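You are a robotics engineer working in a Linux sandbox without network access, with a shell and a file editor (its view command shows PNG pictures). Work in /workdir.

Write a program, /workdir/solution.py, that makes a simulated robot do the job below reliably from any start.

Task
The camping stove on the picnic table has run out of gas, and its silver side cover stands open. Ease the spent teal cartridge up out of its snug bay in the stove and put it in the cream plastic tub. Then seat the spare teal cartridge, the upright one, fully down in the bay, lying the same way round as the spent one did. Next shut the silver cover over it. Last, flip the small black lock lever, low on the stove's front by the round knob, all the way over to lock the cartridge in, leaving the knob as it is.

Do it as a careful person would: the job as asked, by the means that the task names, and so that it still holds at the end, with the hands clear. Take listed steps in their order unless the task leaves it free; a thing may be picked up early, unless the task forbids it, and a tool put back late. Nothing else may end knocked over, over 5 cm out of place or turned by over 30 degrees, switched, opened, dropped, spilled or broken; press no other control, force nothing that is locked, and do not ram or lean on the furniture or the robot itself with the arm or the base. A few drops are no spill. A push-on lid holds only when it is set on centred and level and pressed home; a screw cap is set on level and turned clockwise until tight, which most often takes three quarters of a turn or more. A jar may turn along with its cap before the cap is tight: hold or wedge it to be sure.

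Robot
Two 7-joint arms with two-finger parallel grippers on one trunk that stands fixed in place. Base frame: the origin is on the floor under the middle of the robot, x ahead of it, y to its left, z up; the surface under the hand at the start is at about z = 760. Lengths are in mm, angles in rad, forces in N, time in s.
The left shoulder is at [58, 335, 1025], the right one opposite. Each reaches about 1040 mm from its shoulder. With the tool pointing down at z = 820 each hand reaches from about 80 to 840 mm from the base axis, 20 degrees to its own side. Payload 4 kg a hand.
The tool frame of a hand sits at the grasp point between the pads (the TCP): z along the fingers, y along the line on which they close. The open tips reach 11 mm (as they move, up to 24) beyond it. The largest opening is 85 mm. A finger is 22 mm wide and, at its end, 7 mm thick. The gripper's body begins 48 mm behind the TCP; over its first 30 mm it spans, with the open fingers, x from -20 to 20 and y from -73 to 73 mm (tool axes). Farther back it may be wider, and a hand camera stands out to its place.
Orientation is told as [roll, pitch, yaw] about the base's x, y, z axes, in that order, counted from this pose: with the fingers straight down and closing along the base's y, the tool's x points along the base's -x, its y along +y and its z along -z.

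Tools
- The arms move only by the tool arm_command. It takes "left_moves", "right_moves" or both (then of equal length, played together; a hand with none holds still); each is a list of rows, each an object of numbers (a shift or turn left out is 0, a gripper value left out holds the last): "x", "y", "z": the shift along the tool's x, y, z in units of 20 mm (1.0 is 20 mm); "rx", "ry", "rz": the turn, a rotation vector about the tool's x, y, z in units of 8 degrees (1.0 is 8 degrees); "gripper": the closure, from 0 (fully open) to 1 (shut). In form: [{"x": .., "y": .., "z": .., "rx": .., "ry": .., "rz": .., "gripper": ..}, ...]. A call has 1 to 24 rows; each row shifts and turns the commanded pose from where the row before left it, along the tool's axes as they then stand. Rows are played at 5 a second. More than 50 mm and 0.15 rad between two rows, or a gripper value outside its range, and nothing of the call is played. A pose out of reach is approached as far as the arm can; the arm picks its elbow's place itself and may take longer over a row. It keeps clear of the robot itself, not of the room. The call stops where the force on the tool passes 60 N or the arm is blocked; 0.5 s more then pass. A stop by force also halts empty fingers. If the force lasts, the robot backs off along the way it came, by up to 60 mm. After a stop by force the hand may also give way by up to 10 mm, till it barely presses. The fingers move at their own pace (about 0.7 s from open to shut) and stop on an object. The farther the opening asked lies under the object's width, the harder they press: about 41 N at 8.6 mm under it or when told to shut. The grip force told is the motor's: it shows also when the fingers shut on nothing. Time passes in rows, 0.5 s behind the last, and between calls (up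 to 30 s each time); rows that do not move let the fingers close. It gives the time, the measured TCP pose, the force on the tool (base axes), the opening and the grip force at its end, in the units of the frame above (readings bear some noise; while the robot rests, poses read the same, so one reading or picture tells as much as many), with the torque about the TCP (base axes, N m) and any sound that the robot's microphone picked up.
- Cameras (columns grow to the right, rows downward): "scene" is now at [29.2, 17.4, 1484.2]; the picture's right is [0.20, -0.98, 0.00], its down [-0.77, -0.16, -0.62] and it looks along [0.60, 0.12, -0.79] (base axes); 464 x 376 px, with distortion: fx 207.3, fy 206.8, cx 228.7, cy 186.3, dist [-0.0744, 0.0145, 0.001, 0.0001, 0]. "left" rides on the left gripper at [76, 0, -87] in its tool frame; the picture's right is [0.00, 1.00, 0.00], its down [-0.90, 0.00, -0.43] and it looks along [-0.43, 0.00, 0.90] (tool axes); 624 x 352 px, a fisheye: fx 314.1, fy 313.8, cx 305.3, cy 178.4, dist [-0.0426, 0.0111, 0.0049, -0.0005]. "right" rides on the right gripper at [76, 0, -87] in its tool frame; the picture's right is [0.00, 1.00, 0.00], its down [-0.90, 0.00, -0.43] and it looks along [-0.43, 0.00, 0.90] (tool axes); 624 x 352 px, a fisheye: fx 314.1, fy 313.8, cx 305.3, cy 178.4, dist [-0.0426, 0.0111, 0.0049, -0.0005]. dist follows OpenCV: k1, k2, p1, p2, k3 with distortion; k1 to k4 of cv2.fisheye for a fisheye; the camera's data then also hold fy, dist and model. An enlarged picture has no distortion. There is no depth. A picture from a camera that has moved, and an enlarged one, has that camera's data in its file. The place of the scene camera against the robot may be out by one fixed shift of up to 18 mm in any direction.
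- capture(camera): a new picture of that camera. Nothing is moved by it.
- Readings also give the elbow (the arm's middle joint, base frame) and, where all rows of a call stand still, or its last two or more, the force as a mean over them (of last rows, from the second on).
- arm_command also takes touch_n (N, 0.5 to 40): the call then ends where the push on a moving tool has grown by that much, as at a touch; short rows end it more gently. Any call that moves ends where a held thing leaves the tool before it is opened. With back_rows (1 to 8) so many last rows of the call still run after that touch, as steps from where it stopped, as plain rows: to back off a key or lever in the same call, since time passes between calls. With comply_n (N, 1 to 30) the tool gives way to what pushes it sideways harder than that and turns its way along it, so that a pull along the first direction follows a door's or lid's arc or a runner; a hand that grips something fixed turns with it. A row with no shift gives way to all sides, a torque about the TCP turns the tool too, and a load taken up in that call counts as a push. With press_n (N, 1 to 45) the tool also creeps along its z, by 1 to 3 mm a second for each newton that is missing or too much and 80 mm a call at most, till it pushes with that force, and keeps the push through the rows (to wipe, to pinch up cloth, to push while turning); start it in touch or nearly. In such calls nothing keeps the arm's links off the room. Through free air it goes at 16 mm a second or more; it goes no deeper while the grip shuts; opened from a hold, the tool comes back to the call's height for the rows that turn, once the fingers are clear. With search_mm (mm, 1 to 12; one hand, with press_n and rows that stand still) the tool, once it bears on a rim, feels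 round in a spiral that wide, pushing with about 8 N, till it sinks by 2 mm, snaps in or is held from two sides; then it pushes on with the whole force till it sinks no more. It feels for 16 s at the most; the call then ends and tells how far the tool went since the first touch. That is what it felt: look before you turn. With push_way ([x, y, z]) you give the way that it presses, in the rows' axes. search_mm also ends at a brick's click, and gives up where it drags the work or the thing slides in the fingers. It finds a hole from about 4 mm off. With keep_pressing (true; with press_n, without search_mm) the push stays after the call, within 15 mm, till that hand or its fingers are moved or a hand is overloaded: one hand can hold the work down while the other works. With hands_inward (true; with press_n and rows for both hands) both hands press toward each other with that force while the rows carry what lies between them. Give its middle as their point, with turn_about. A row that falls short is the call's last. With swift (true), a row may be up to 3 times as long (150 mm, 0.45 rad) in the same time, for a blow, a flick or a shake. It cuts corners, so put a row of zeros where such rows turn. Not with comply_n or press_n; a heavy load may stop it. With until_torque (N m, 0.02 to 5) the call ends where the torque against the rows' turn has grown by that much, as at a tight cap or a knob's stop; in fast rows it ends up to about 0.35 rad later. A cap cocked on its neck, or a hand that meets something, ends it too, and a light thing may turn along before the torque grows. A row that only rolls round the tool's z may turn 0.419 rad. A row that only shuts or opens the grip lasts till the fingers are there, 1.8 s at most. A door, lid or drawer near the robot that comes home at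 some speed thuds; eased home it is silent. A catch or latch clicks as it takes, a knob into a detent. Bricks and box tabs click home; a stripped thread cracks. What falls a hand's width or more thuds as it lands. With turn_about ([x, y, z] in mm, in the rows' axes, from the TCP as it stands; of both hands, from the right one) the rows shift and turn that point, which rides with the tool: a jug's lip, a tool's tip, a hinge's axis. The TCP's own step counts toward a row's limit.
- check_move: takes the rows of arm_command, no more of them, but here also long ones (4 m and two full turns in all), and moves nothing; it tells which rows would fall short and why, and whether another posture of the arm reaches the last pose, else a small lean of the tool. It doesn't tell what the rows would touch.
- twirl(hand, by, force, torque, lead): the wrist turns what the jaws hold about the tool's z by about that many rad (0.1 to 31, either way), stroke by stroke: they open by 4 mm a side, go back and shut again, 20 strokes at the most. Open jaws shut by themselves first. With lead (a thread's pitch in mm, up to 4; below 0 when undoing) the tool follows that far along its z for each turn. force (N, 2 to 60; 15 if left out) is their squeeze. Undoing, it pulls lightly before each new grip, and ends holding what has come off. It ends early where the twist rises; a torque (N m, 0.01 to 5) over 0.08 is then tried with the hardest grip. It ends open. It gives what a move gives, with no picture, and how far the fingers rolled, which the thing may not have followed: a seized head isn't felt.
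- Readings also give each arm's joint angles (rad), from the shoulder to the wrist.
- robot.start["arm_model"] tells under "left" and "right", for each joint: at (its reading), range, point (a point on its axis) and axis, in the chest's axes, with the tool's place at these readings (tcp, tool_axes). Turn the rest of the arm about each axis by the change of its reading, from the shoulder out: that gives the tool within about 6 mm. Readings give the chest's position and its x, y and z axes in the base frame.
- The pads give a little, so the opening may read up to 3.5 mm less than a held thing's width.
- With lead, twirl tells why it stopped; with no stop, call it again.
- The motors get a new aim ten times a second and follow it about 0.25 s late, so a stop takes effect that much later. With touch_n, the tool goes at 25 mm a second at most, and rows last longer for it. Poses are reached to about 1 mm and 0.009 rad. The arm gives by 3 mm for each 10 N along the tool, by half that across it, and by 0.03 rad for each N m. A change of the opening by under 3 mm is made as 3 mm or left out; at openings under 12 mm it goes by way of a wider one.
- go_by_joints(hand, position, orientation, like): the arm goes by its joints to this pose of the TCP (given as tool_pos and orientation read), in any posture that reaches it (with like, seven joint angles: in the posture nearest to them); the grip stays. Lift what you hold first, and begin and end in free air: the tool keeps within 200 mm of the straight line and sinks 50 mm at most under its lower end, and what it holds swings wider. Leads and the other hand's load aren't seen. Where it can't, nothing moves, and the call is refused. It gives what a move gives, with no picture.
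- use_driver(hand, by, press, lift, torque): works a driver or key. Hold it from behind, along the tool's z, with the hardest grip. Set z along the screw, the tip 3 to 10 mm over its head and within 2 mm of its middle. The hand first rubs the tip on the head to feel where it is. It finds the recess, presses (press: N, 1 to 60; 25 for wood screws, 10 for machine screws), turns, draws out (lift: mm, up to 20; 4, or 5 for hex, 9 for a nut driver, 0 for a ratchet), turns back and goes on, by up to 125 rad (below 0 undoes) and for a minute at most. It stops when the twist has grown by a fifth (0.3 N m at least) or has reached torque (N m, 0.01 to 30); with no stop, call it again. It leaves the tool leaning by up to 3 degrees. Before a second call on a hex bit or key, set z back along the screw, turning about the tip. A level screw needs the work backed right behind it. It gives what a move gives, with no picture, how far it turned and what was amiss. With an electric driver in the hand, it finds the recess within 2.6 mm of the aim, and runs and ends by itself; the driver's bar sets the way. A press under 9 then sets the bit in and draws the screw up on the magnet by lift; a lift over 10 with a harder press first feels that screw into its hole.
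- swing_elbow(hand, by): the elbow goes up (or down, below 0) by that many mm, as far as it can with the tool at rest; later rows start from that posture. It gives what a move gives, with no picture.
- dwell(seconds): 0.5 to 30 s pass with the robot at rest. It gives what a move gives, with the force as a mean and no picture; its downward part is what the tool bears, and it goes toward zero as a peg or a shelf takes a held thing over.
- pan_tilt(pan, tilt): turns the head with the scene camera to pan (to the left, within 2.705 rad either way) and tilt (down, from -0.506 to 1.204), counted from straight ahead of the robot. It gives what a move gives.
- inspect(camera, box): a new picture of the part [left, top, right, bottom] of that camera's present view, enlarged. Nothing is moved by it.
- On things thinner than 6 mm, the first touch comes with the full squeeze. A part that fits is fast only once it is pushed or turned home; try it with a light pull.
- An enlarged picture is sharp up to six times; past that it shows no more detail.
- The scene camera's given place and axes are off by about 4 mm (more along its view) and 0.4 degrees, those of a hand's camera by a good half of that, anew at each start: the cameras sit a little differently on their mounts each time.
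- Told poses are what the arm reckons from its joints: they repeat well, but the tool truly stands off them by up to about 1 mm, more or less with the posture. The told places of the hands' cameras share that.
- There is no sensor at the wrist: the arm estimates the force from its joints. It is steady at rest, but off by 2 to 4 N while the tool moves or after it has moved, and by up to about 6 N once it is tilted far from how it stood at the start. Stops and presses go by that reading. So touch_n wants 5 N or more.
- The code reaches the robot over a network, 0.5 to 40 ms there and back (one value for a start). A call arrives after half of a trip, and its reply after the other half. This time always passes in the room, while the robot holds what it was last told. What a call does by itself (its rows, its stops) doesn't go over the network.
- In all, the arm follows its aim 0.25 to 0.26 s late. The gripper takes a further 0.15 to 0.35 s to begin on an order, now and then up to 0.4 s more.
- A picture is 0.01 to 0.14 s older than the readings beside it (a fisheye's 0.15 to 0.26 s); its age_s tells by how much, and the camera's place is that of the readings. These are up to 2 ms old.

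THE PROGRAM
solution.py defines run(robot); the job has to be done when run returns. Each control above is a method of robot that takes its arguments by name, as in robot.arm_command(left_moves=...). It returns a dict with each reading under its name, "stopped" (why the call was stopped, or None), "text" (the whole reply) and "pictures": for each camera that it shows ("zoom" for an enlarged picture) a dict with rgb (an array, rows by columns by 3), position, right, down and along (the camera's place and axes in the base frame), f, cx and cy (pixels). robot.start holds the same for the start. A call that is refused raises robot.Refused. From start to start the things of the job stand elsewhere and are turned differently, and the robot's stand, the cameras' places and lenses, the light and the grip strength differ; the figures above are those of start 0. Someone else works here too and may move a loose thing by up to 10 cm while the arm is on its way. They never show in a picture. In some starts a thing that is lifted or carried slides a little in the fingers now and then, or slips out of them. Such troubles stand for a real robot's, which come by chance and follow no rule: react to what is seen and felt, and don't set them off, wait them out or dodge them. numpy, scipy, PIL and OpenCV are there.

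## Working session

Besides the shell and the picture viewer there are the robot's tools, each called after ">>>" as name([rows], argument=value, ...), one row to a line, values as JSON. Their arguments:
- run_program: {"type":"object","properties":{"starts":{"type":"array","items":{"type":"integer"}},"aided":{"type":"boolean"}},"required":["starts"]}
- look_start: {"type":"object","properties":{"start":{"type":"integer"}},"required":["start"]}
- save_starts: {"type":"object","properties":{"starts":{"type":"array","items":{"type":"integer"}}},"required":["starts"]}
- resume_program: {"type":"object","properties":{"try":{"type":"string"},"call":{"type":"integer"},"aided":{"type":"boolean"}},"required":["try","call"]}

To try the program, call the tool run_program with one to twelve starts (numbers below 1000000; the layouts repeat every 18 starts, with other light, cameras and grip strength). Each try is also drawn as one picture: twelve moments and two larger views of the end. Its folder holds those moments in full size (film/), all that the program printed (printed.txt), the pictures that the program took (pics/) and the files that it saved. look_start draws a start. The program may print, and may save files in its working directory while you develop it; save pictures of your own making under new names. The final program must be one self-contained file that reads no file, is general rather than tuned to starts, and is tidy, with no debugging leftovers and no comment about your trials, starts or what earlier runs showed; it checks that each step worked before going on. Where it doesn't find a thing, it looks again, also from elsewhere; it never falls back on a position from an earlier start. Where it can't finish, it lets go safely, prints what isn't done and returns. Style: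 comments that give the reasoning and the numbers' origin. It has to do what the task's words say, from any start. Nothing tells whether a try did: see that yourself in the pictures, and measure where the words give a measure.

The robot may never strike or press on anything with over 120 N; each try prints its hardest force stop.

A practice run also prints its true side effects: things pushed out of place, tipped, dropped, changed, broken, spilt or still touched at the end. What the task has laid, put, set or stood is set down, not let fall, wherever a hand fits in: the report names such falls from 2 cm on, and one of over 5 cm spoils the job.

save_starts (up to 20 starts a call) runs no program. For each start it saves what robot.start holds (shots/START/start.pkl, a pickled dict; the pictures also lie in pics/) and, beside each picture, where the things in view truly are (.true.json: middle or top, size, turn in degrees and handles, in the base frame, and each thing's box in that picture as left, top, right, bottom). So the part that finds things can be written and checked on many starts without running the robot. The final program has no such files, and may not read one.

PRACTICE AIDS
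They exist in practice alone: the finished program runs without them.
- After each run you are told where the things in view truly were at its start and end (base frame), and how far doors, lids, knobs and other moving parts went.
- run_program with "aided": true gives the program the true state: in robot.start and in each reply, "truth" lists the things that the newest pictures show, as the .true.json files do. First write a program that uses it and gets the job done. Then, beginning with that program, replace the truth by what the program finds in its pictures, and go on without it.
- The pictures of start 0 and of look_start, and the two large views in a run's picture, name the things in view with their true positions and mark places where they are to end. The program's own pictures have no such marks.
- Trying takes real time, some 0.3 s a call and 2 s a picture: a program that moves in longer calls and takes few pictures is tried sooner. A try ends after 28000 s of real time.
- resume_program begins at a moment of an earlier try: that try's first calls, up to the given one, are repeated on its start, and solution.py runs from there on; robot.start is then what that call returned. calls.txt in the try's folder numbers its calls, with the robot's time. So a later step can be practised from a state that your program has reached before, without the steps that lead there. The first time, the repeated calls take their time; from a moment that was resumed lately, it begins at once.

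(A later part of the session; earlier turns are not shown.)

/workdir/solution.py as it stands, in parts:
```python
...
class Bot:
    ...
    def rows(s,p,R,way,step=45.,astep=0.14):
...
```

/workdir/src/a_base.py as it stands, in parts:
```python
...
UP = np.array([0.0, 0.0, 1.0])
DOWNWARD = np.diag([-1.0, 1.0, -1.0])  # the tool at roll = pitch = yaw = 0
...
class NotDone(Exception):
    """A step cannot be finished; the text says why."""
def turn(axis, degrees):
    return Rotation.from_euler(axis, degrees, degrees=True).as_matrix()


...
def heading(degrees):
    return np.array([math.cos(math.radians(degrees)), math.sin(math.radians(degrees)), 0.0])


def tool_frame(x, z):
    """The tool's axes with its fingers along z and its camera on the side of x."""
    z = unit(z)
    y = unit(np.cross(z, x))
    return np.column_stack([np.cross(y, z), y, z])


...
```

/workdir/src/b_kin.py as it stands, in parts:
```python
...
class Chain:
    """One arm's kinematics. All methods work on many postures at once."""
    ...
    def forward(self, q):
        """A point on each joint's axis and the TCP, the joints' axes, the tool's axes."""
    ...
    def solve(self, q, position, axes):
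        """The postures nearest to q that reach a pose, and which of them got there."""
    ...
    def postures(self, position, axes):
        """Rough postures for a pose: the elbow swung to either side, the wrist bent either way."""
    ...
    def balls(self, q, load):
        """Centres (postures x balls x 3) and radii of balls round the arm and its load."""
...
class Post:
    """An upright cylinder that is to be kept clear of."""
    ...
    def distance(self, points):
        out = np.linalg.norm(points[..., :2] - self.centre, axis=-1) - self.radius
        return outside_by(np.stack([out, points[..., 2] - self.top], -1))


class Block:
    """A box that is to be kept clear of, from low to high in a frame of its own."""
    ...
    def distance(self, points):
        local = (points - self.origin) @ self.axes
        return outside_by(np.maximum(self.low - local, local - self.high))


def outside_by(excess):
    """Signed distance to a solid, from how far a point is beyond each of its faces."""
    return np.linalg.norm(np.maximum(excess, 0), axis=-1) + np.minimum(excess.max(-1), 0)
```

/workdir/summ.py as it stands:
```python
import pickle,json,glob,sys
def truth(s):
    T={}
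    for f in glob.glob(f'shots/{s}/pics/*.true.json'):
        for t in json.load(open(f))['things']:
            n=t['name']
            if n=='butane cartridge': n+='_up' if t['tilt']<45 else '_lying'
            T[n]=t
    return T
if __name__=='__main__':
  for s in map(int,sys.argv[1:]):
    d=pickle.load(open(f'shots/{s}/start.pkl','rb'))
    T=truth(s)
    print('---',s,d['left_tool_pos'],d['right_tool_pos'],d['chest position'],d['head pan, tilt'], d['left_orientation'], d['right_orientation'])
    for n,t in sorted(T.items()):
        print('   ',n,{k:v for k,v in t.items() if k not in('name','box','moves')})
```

```bash
cd /workdir; cat > src/c_arm.py <<'E'
# ---------------------------------------------------------------------------
# One arm: straight moves by rows, long moves by joints.
# ---------------------------------------------------------------------------
NO_LOAD = np.zeros((0, 4))


class Arm:
    def __init__(self, robot, side):
        self.robot, self.side = robot, side
        self.chain = Chain(robot.start, side)
        self.load = NO_LOAD  # balls round what the hand holds
        self.take(robot.start)
        self.aim = self.position, self.axes

    def take(self, reply):
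        """Keep this arm's readings from a reply."""
        def read(name):
            return np.array(reply[f"{self.side}_{name}"], float)
        self.position = read("tool_pos")
        self.axes = Rotation.from_euler("xyz", read("orientation")).as_matrix() @ DOWNWARD
        self.joints, self.force, self.gap = read("joint angles"), read("wrist_force"), float(read("finger_gap"))
        self.stopped, self.text = reply["stopped"], reply["text"]

    def command(self, rows, **options):
        self.take(self.robot.arm_command(**{f"{self.side}_moves": rows}, **options))

    def follow(self, poses, speed=200.0, **options):
        """Go straight from pose to pose at this speed (mm/s). False if stopped on the way."""
        (position, axes), rows = self.aim, []
        for goal, goal_axes in poses:
            twist = Rotation.from_matrix(axes.T @ goal_axes).as_rotvec()
            # Five rows a second, each under the limit of 0.15 rad.
            count = max(1, math.ceil(max(np.linalg.norm(goal - position) * 5 / speed,
                                         np.linalg.norm(twist) / 0.12)))
            for _ in range(count):
                values = np.append(axes.T @ (goal - position) / 20, np.degrees(twist) / 8) / count
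                rows.append(dict(zip(("x", "y", "z", "rx", "ry", "rz"), values.tolist())))
                axes = axes @ Rotation.from_rotvec(twist / count).as_matrix()
            position = goal
        for first in range(0, len(rows), 24):
            self.command(rows[first:first + 24], **options)
            if self.stopped:
                break
        # Rows count from the commanded pose, which is reset to the true one where a
        # move ends early. In contact the arm gives 3 mm per 10 N, hence the 12 mm.
        arrived = not self.stopped and np.linalg.norm(self.position - position) < 12
        self.aim = (position, axes) if arrived else (self.position, self.axes)
        return arrived

    def move(self, position, axes=None, **options):
        return self.follow([(np.array(position, float), self.aim[1] if axes is None else axes)], **options)

    def shift(self, by, **options):
        return self.move(self.aim[0] + by, **options)

    def set_gap(self, gap):
        self.command([{"gripper": float(np.clip(1 - gap / 85, 0, 1))}])

    def clearance(self, q, obstacles, load=None):
        """The least distance (mm) from arm and load to any obstacle, for each posture."""
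        centres, radii = self.chain.balls(q, self.load if load is None else load)
        return np.min([(o.distance(centres) - radii).min(1) for o in obstacles], 0)

    def rate(self, poses, obstacles):
        """Postures for the first of a row of poses, with marks for how well they serve all."""
        q = self.chain.postures(*poses[0])
        if not len(q):
            return q, np.zeros(0)
        first, good = self.chain.solve(q, *poses[0])
        q, slack, room = first, np.inf, np.inf
        for pose in poses:
            q, reached = self.chain.solve(q, *pose)
            good &= reached
            slack = np.minimum(slack, self.chain.slack(q))
            room = np.minimum(room, self.clearance(q, obstacles))
        good &= (slack > 0.1) & (room > 0)
        # Half a radian to the limits and 40 mm of room are plenty; beyond that, short ways win.
        marks = (np.minimum(slack / 0.5, 1) + np.minimum(room / 40, 1)
                 - 0.03 * np.abs(first - self.joints).sum(1))
        return first[good], marks[good]

    def choose(self, options, obstacles):
        """Of options (name, poses, handicap), the best one's name and its first posture."""
        best = None
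        for name, poses, handicap in options:
            q, marks = self.rate(poses, obstacles)
            if len(q) and (best is None or marks.max() - handicap > best[0]):
                best = marks.max() - handicap, name, q[marks.argmax()]
        if best is None:
            raise NotDone(f"the {self.side} arm finds no free way there")
        return best[1:]

    def room_on_way(self, start, end, obstacles):
        return self.clearance(np.linspace(start, end, 25), obstacles).min()

    def swing_to(self, q, obstacles):
        """Go to a posture by joints, by way of a raised one if the direct way is not free."""
        ends = np.array([self.joints, q])
        wanted = min(25.0, self.clearance(ends, obstacles).min() - 3)
        route = [q]
        if self.room_on_way(*ends, obstacles) < wanted:
            points, _, tools = self.chain.forward(np.linspace(*ends, 5))
            vias = []
            for rise in (60, 120, 200):
                raised, reached = self.chain.solve(np.linspace(*ends, 5), points[:, 7] + rise * UP, tools)
                vias += list(raised[reached & (self.chain.slack(raised) > 0.1)])
            vias = [v for v in vias if min(self.room_on_way(end, v, obstacles) for end in ends) >= wanted]
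            if not vias:
                raise NotDone(f"the {self.side} arm finds no free way there")
            route = [vias[0], q]
        for posture in route:
            points, _, tool = self.chain.forward(posture[None])
            self.take(self.robot.go_by_joints(
                hand=self.side, position=points[0, 7].tolist(), like=posture.tolist(),
                orientation=Rotation.from_matrix(tool[0] @ DOWNWARD).as_euler("xyz").tolist()))
            self.aim = self.position, self.axes
            if self.stopped:
                return False
        return True

    def travel(self, poses, obstacles):
        """Go to the first of these poses, in a posture that suits the later ones too."""
        _, q = self.choose([(None, poses, 0)], obstacles)
        return self.swing_to(q, obstacles)


E
cat > src/z_log.py <<'E'


# ---- development only ----
class _Log:
    def __init__(s, r): s._r = r; s.start = r.start; s.Refused = r.Refused; s.last = r.start
    def __getattr__(s, n):
        f = getattr(s._r, n)
        def g(**k):
            try: L = f(**k)
            except s._r.Refused as e:
                print('  #', n, 'REFUSED', e); raise
            s.last = L
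            if 'left_tool_pos' in L:
                known = ('time', 'left_', 'right_', 'left j', 'right j', 'chest', 'head')
                extra = [l[:150] for l in L['text'].split('\n') if not l.startswith(known)]
                for h in ('left', 'right'):
                    if k.get('hand') == h or h + '_moves' in k:
                        print('  #', L['time'], n[:5], h[0], L[h + '_tool_pos'], np.round(L[h + '_orientation'], 2).tolist(), 'F', L[h + '_wrist_force'], 'gap', L[h + '_finger_gap'], L[h + '_finger_force'], 'J', np.round(L[h + '_joint angles'], 1).tolist(), ('like ' + str(np.round(k['like'], 1).tolist())) if 'like' in k else '', *extra)
            if 'truth' in L:
                now = {}
                for t in L['truth']:
                    if t['name'] in ('butane cartridge', 'mixing tub', 'butane stove'):
                        now[t['name'][7:10] + str([int(v) for v in t['centre']]) + f" y{t['yaw']:.0f} t{t['tilt']}"] = 1
                seen = s.__dict__.setdefault('_seen', set())
                new = [a for a in now if a not in seen]
                if new: print('  #     TRUE', *new)
                s._seen = set(now)
            return L
        return g
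_run = run
def run(robot):
    np.set_printoptions(precision=2, suppress=True, linewidth=170)
    _run(_Log(robot))
E
cat > proto1.py <<'E'
def things(reply):
    T={}
    for t in reply['truth']:
        n=t['name']
        if n=='butane cartridge': n+='_up' if t['tilt']<45 else '_lying'
        T.setdefault(n,[]).append(np.array(t['centre']))
    return T
def can_balls(base,axis): return np.array([list(base+axis*s)+[37] for s in (25,60,95,130,160)])
def run(robot):
    L,R=Arm(robot,'left'),Arm(robot,'right')
    T=things(robot.start)
    c=T['butane cartridge_lying'][0]; S=T['butane stove'][0]*[1,1,0]
    def obstacles():
        T=things(robot.capture(camera='scene'))
        return T
    base=[Block([-140,-165,700],[140,165,816],S),Post(S+[0,45,0],100,855),Post(S+[282,101,0],122,951),Block([250,-900,600],[2000,900,760]),Block([-150,-420,850],[130,420,900])]
    R.move([400,-480,1120])
    g=c+[-45,0,26]
    L.travel([(g+[-10,0,50],DOWNWARD),(g+20*UP,DOWNWARD)],base[2:])
    L.set_gap(78)
    L.move(g+[0,0,8],DOWNWARD); L.move(g,speed=20)
    L.set_gap(0)
    L.shift(30*UP,speed=25)
    L.shift([0,0,25],speed=60)
    L.capture=lambda: robot.capture(camera='left')
    L.capture()
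    L.shift([-30,30,60],speed=100)
    L.load=can_balls(np.array([-136,0,26.]),np.array([1.,0,0]))
    T=things(robot.last); tub=T['mixing tub'][0]; sp=T['butane cartridge_up'][0]
    obs=base+[Post(sp,33,951)]
    def tubposes(az):
        d=heading(az); A=tool_frame(UP,d); p=tub*[1,1,0]-(26+22)*d
        return [(p+1050*UP,A),(p+903*UP,A)]
    load=L.load; L.load=NO_LOAD
    az,q=L.choose([(az,tubposes(az),0) for az in range(-150,151,10)],obs)
    L.load=load
    print('az',az)
    L.swing_to(q,obs+[Post(tub,86,885)])
    L.capture(); robot.capture(camera='scene')
    if L.gap<50: print('LOST'); return
    tub=things(robot.last)['mixing tub'][0]
    P=tubposes(az)
    L.move(*P[0]); L.move(P[1][0]+15*UP,speed=100); L.shift(-22*UP,speed=15,touch_n=5)
    L.capture()
    L.set_gap(85); L.load=NO_LOAD
    L.shift(-40*heading(az)+8*UP,speed=80); L.capture(); L.shift(130*UP)
    robot.capture(camera='scene')
    def spare(): return max(things(robot.last)['butane cartridge_up'],key=lambda p:np.linalg.norm(p-tub))
    sp=spare()
    obs=base+[Post(tub,86,885),Post(P[1][0]+26*heading(az),33,958)]
    def spposes(az,al):
        d=heading(az)*math.cos(math.radians(al))-UP*math.sin(math.radians(al)); A=tool_frame(UP,d)
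        back=18-(9-11*math.sin(math.radians(al)))/math.cos(math.radians(al))
        p=sp*[1,1,0]+(760+115)*UP-back*d
        return [(p-90*d,A),(p,A)]
    (az,al),q=L.choose([((az,al),spposes(az,al),al/100) for az in range(-100,101,10) for al in(20,30)],obs)
    print(az,al)
    L.swing_to(q,obs+[Post(sp,33,951)])
    L.capture(); sp=spare()
    P=spposes(az,al)
    L.move(*P[0]); L.move(*P[1],speed=80); L.capture(); L.set_gap(0)
    ax=L.axes.T@UP; bs=L.axes.T@(sp*[1,1,0]+760*UP-L.position)
    L.shift(30*UP,speed=50); L.capture(); L.shift(130*UP,speed=120)
    L.load=can_balls(bs,ax)
    if L.gap<50: print('LOST'); return
    A=turn('y',-al+6)@DOWNWARD
    p=c+[94,2,2]-A@bs
    load=L.load; L.load=NO_LOAD
    _,q=L.choose([(0,[(p+90*UP,A),(p+30*UP,A)],0)],base[2:]); L.load=load
    L.swing_to(q,obs)
    L.capture()
    if L.gap<50: print('LOST'); return
    L.move(p+45*UP,A,speed=80); L.capture(); L.move(p-4*UP,speed=20,touch_n=6)
    L.capture()
    L.set_gap(76); L.load=NO_LOAD
    L.shift(80*UP); L.capture()
E
cat src/a_base.py src/b_kin.py src/c_arm.py proto1.py src/z_log.py > solution.py
```

```text
(no output)
```

>>> run_program(starts=[1], aided=true)

```text
start 1: the program crashed; ended at 0 s after 0 calls; force stops 0; side effects: none; picture: runs/005_start1/film.png
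truly, at the start (base frame, mm): butane cartridge middle [504.0, -141.0, 809.0], turned -90.0 degrees; mixing tub middle [446.0, 455.0, 823.0], turned -119.0 degrees; butane cartridge middle [692.0, 353.0, 851.0], turned -128.0 degrees; cartridge bay top [507.0, -136.0, 776.0], turned -90.0 degrees; cartridge cover middle [508.0, -225.0, 847.0], turned to 115.0 degrees (shut 0.0, open 115.0); cartridge lock lever middle [339.0, -97.0, 802.0], turned to 0.0 degrees (shut 0.0, open 50.0); stove knob middle [344.0, -143.0, 816.0], turned to 0.0 degrees (shut 0.0, open 160.0); butane stove middle [493.0, -16.0, 807.0], turned -90.0 degrees; cartridge clamp middle [622.0, -136.0, 816.0], slid to 0.0 (shut 0.0, open 43.0)
truly, at the end (base frame, mm): butane cartridge middle [504.0, -141.0, 809.0], turned -90.0 degrees; mixing tub middle [446.0, 455.0, 823.0], turned -119.0 degrees; butane cartridge middle [692.0, 353.0, 851.0], turned -128.0 degrees; cartridge bay top [507.0, -136.0, 776.0], turned -90.0 degrees; cartridge cover middle [508.0, -225.0, 847.0], turned to 115.0 degrees (shut 0.0, open 115.0); cartridge lock lever middle [339.0, -97.0, 802.0], turned to 0.0 degrees (shut 0.0, open 50.0); stove knob middle [344.0, -143.0, 816.0], turned to 0.0 degrees (shut 0.0, open 160.0); butane stove middle [493.0, -16.0, 807.0], turned -90.0 degrees; cartridge clamp middle [622.0, -136.0, 816.0], slid to 0.0 (shut 0.0, open 43.0)
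truly, parts that move: cartridge cover turns from 0 (shut) to 115 (open) degrees: 115 at the start, 115 to 115 on the way, 115 at the end; cartridge lock lever turns from 0 (shut) to 50 (open) degrees: 0 at the start, 0 to 0 on the way, 0 at the end; stove knob turns from 0 (shut) to 160 (open) degrees: 0 at the start, 0 to 0 on the way, 0 at the end; cartridge clamp slides from 0 (shut) to 43 (open) mm: 0 at the start, 0 to 0 on the way, 0 at the end
Traceback (most recent call last):
  File "solution.py", line 404, in run
    _run(_Log(robot))
    ~~~~^^^^^^^^^^^^^
  File "solution.py", line 306, in run
    T=things(robot.start)
  File "solution.py", line 301, in things
    T.setdefault(n,[]).append(np.array(t['centre']))
                                       ~^^^^^^^^^^
KeyError: 'centre'
```

```bash
cd /workdir; D=$(ls -d runs/* | tail -1); head -42 $D/printed.txt | cut -c1-230; cp $D/film.png v/a.png
```

```text
Traceback (most recent call last):
  File "solution.py", line 404, in run
    _run(_Log(robot))
    ~~~~^^^^^^^^^^^^^
  File "solution.py", line 306, in run
    T=things(robot.start)
  File "solution.py", line 301, in things
    T.setdefault(n,[]).append(np.array(t['centre']))
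                                       ~^^^^^^^^^^
KeyError: 'centre'
```

View /workdir/v/a.png

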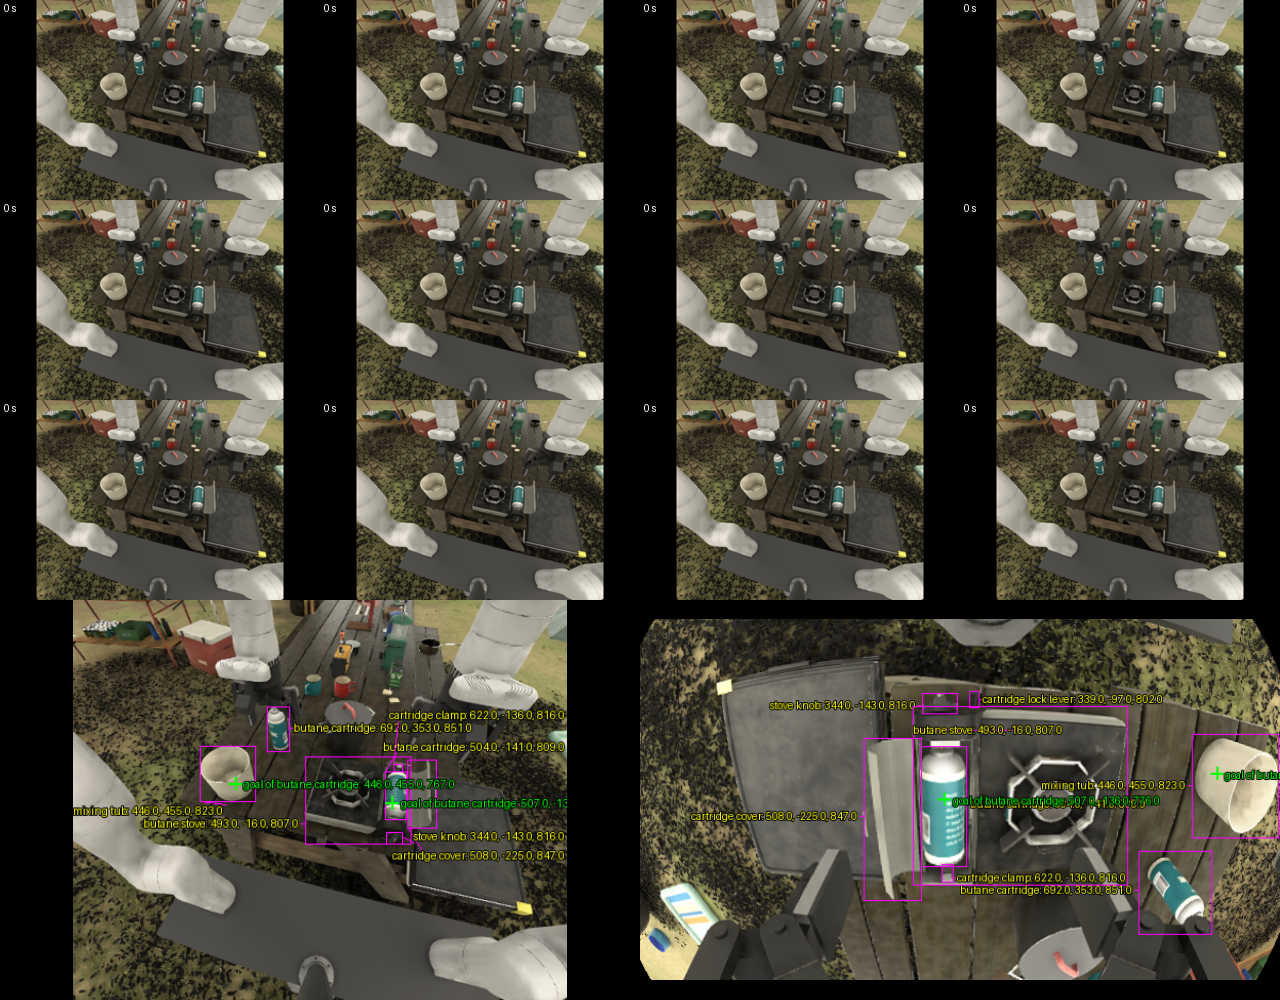

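```bash
cd /workdir; sed -i "s/np.array(t\['centre'\]))/np.array(t.get('centre',[0,0,0])))/" proto1.py; cat src/a_base.py src/b_kin.py src/c_arm.py proto1.py src/z_log.py > solution.py
```

```text
(no output)
```

>>> run_program(starts=[1], aided=true)

```text
start 1: the program ran to its end; ended at 26 s after 14 calls; force stops 0; side effects: none; picture: runs/006_start1/film.png
truly, at the start (base frame, mm): butane cartridge middle [504.0, -141.0, 809.0], turned -90.0 degrees; mixing tub middle [446.0, 455.0, 823.0], turned -119.0 degrees; butane cartridge middle [692.0, 353.0, 851.0], turned -128.0 degrees; cartridge bay top [507.0, -136.0, 776.0], turned -90.0 degrees; cartridge cover middle [508.0, -225.0, 847.0], turned to 115.0 degrees (shut 0.0, open 115.0); cartridge lock lever middle [339.0, -97.0, 802.0], turned to 0.0 degrees (shut 0.0, open 50.0); stove knob middle [344.0, -143.0, 816.0], turned to 0.0 degrees (shut 0.0, open 160.0); butane stove middle [493.0, -16.0, 807.0], turned -90.0 degrees; cartridge clamp middle [622.0, -136.0, 816.0], slid to 0.0 (shut 0.0, open 43.0)
truly, at the end (base frame, mm): butane cartridge middle [471.0, -120.0, 842.0], turned -102.0 degrees; mixing tub middle [446.0, 455.0, 823.0], turned -119.0 degrees; butane cartridge middle [692.0, 353.0, 851.0], turned -128.0 degrees; cartridge cover middle [508.0, -224.0, 847.0], turned to 115.0 degrees (shut 0.0, open 115.0); cartridge lock lever middle [339.0, -97.0, 802.0], turned to 0.1 degrees (shut 0.0, open 50.0)
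truly, parts that move: cartridge cover turns from 0 (shut) to 115 (open) degrees: 115 at the start, 115 to 115 on the way, 115 at the end; cartridge lock lever turns from 0 (shut) to 50 (open) degrees: 0 at the start, 0 to 0.1 on the way, 0.1 at the end; stove knob turns from 0 (shut) to 160 (open) degrees: 0 at the start, 0 to 0 on the way, 0 at the end; cartridge clamp slides from 0 (shut) to 43 (open) mm: 0 at the start, 0 to 0.1 on the way, 0.1 at the end
  # 5.4 arm_c r [400.4, -480.5, 1118.8] [0.0, 0.0, 0.0] F [-0.3, 0.0, 0.9] gap 85.1 0.0 J [-1.3, 0.7, -1.8, 1.4, 0.7, 1.8, 2.8] 
  #     TRUE car[504, -141, 809] y-90 t90 tub[446, 455, 823] y-119 t0 car[692, 353, 851] y-128 t0 sto[493, -16, 807] y-90 t0
  # 8.6 go_by l [448.7, -141.2, 885.0] [-0.0, 0.0, 0.0] F [-0.7, -0.1, 0.6] gap 85.1 0.2 J [0.7, 0.9, -0.3, 1.1, 0.3, 1.2, 2.1] like [0.7, 0.9, -0.3, 1.1, 0.3, 1.2, 2.1]
  # 9.5 arm_c l [448.7, -141.1, 885.0] [-0.0, 0.0, 0.0] F [-0.4, -0.2, 0.8] gap 78.4 0.0 J [0.7, 0.9, -0.3, 1.1, 0.3, 1.2, 2.1] 
  # 10.4 arm_c l [459.7, -140.5, 842.6] [0.0, 0.0, -0.0] F [0.0, -0.5, 1.5] gap 78.4 0.0 J [0.7, 0.9, -0.3, 1.1, 0.3, 1.2, 2.1] 
  # 11.4 arm_c l [459.6, -140.8, 834.7] [0.0, 0.0, -0.0] F [-0.6, -0.5, 0.8] gap 78.4 0.1 J [0.7, 0.9, -0.3, 1.1, 0.3, 1.2, 2.1] 
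  # 13.2 arm_c l [459.5, -140.9, 834.8] [0.0, 0.0, -0.0] F [-0.5, -0.7, 0.8] gap 62.2 28.4 J [0.7, 0.9, -0.3, 1.1, 0.3, 1.2, 2.1] 
  # 15.0 arm_c l [459.7, -140.9, 865.3] [0.0, 0.0, -0.0] F [0.0, 0.0, -0.6] gap 61.4 26.6 J [0.7, 0.9, -0.3, 1.0, 0.3, 1.2, 2.1] 
  #     TRUE car[501, -141, 827] y-92 t78
  # 16.1 arm_c l [459.7, -141.4, 890.4] [0.01, 0.0, -0.0] F [-0.6, -0.1, -0.8] gap 61.0 25.9 J [0.7, 0.9, -0.3, 1.0, 0.3, 1.3, 2.1] 
  #     TRUE car[496, -141, 842] y-94 t67
  # 17.8 arm_c l [429.4, -110.3, 950.1] [0.0, 0.0, -0.0] F [-0.6, 0.3, 1.2] gap 0.0 21.4 J [0.7, 0.7, -0.4, 1.1, 0.3, 1.3, 2.1]  stopped in row 4 (left hand): the held thing left the tool; the commanded pose is now the measured one
  #     TRUE car[471, -120, 842] y-102 t66 sto[493, -15, 807] y-90 t0
az -60
  # 23.3 go_by l [475.1, 349.3, 1164.6] [-0.05, 1.19, 1.51] F [-0.6, -0.6, -2.2] gap 0.0 23.5 J [-1.1, 0.7, -0.9, 1.3, -0.6, 1.7, 1.9] like [-1.1, 0.7, -0.9, 1.3, -0.6, 1.7, 1.9]
solution.py:404: UserWarning: Gimbal lock detected. Setting third angle to zero since it is not possible to uniquely determine all angles.
  _run(_Log(robot))
  # 25.6 go_by l [421.6, 496.9, 1049.9] [-0.78, 1.57, 1.32] F [-0.6, -0.8, -1.8] gap 0.0 23.0 J [-1.7, 1.1, -0.9, 1.7, -0.6, 1.4, 2.2] like [-1.7, 1.1, -0.9, 1.7, -0.7, 1.4, 2.2]
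LOST
```

```bash
cd /workdir; D=$(ls -d runs/* | tail -1); head -36 $D/printed.txt | cut -c1-230
```

```text
  # 5.4 arm_c r [400.4, -480.5, 1118.8] [0.0, 0.0, 0.0] F [-0.3, 0.0, 0.9] gap 85.1 0.0 J [-1.3, 0.7, -1.8, 1.4, 0.7, 1.8, 2.8] 
  #     TRUE car[504, -141, 809] y-90 t90 tub[446, 455, 823] y-119 t0 car[692, 353, 851] y-128 t0 sto[493, -16, 807] y-90 t0
  # 8.6 go_by l [448.7, -141.2, 885.0] [-0.0, 0.0, 0.0] F [-0.7, -0.1, 0.6] gap 85.1 0.2 J [0.7, 0.9, -0.3, 1.1, 0.3, 1.2, 2.1] like [0.7, 0.9, -0.3, 1.1, 0.3, 1.2, 2.1]
  # 9.5 arm_c l [448.7, -141.1, 885.0] [-0.0, 0.0, 0.0] F [-0.4, -0.2, 0.8] gap 78.4 0.0 J [0.7, 0.9, -0.3, 1.1, 0.3, 1.2, 2.1] 
  # 10.4 arm_c l [459.7, -140.5, 842.6] [0.0, 0.0, -0.0] F [0.0, -0.5, 1.5] gap 78.4 0.0 J [0.7, 0.9, -0.3, 1.1, 0.3, 1.2, 2.1] 
  # 11.4 arm_c l [459.6, -140.8, 834.7] [0.0, 0.0, -0.0] F [-0.6, -0.5, 0.8] gap 78.4 0.1 J [0.7, 0.9, -0.3, 1.1, 0.3, 1.2, 2.1] 
  # 13.2 arm_c l [459.5, -140.9, 834.8] [0.0, 0.0, -0.0] F [-0.5, -0.7, 0.8] gap 62.2 28.4 J [0.7, 0.9, -0.3, 1.1, 0.3, 1.2, 2.1] 
  # 15.0 arm_c l [459.7, -140.9, 865.3] [0.0, 0.0, -0.0] F [0.0, 0.0, -0.6] gap 61.4 26.6 J [0.7, 0.9, -0.3, 1.0, 0.3, 1.2, 2.1] 
  #     TRUE car[501, -141, 827] y-92 t78
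  # 16.1 arm_c l [459.7, -141.4, 890.4] [0.01, 0.0, -0.0] F [-0.6, -0.1, -0.8] gap 61.0 25.9 J [0.7, 0.9, -0.3, 1.0, 0.3, 1.3, 2.1] 
  #     TRUE car[496, -141, 842] y-94 t67
  # 17.8 arm_c l [429.4, -110.3, 950.1] [0.0, 0.0, -0.0] F [-0.6, 0.3, 1.2] gap 0.0 21.4 J [0.7, 0.7, -0.4, 1.1, 0.3, 1.3, 2.1]  stopped in row 4 (left hand): the held thing left the tool; the commanded pose is now the measured on
  #     TRUE car[471, -120, 842] y-102 t66 sto[493, -15, 807] y-90 t0
az -60
  # 23.3 go_by l [475.1, 349.3, 1164.6] [-0.05, 1.19, 1.51] F [-0.6, -0.6, -2.2] gap 0.0 23.5 J [-1.1, 0.7, -0.9, 1.3, -0.6, 1.7, 1.9] like [-1.1, 0.7, -0.9, 1.3, -0.6, 1.7, 1.9]
solution.py:404: UserWarning: Gimbal lock detected. Setting third angle to zero since it is not possible to uniquely determine all angles.
  _run(_Log(robot))
  # 25.6 go_by l [421.6, 496.9, 1049.9] [-0.78, 1.57, 1.32] F [-0.6, -0.8, -1.8] gap 0.0 23.0 J [-1.7, 1.1, -0.9, 1.7, -0.6, 1.4, 2.2] like [-1.7, 1.1, -0.9, 1.7, -0.7, 1.4, 2.2]
LOST
```

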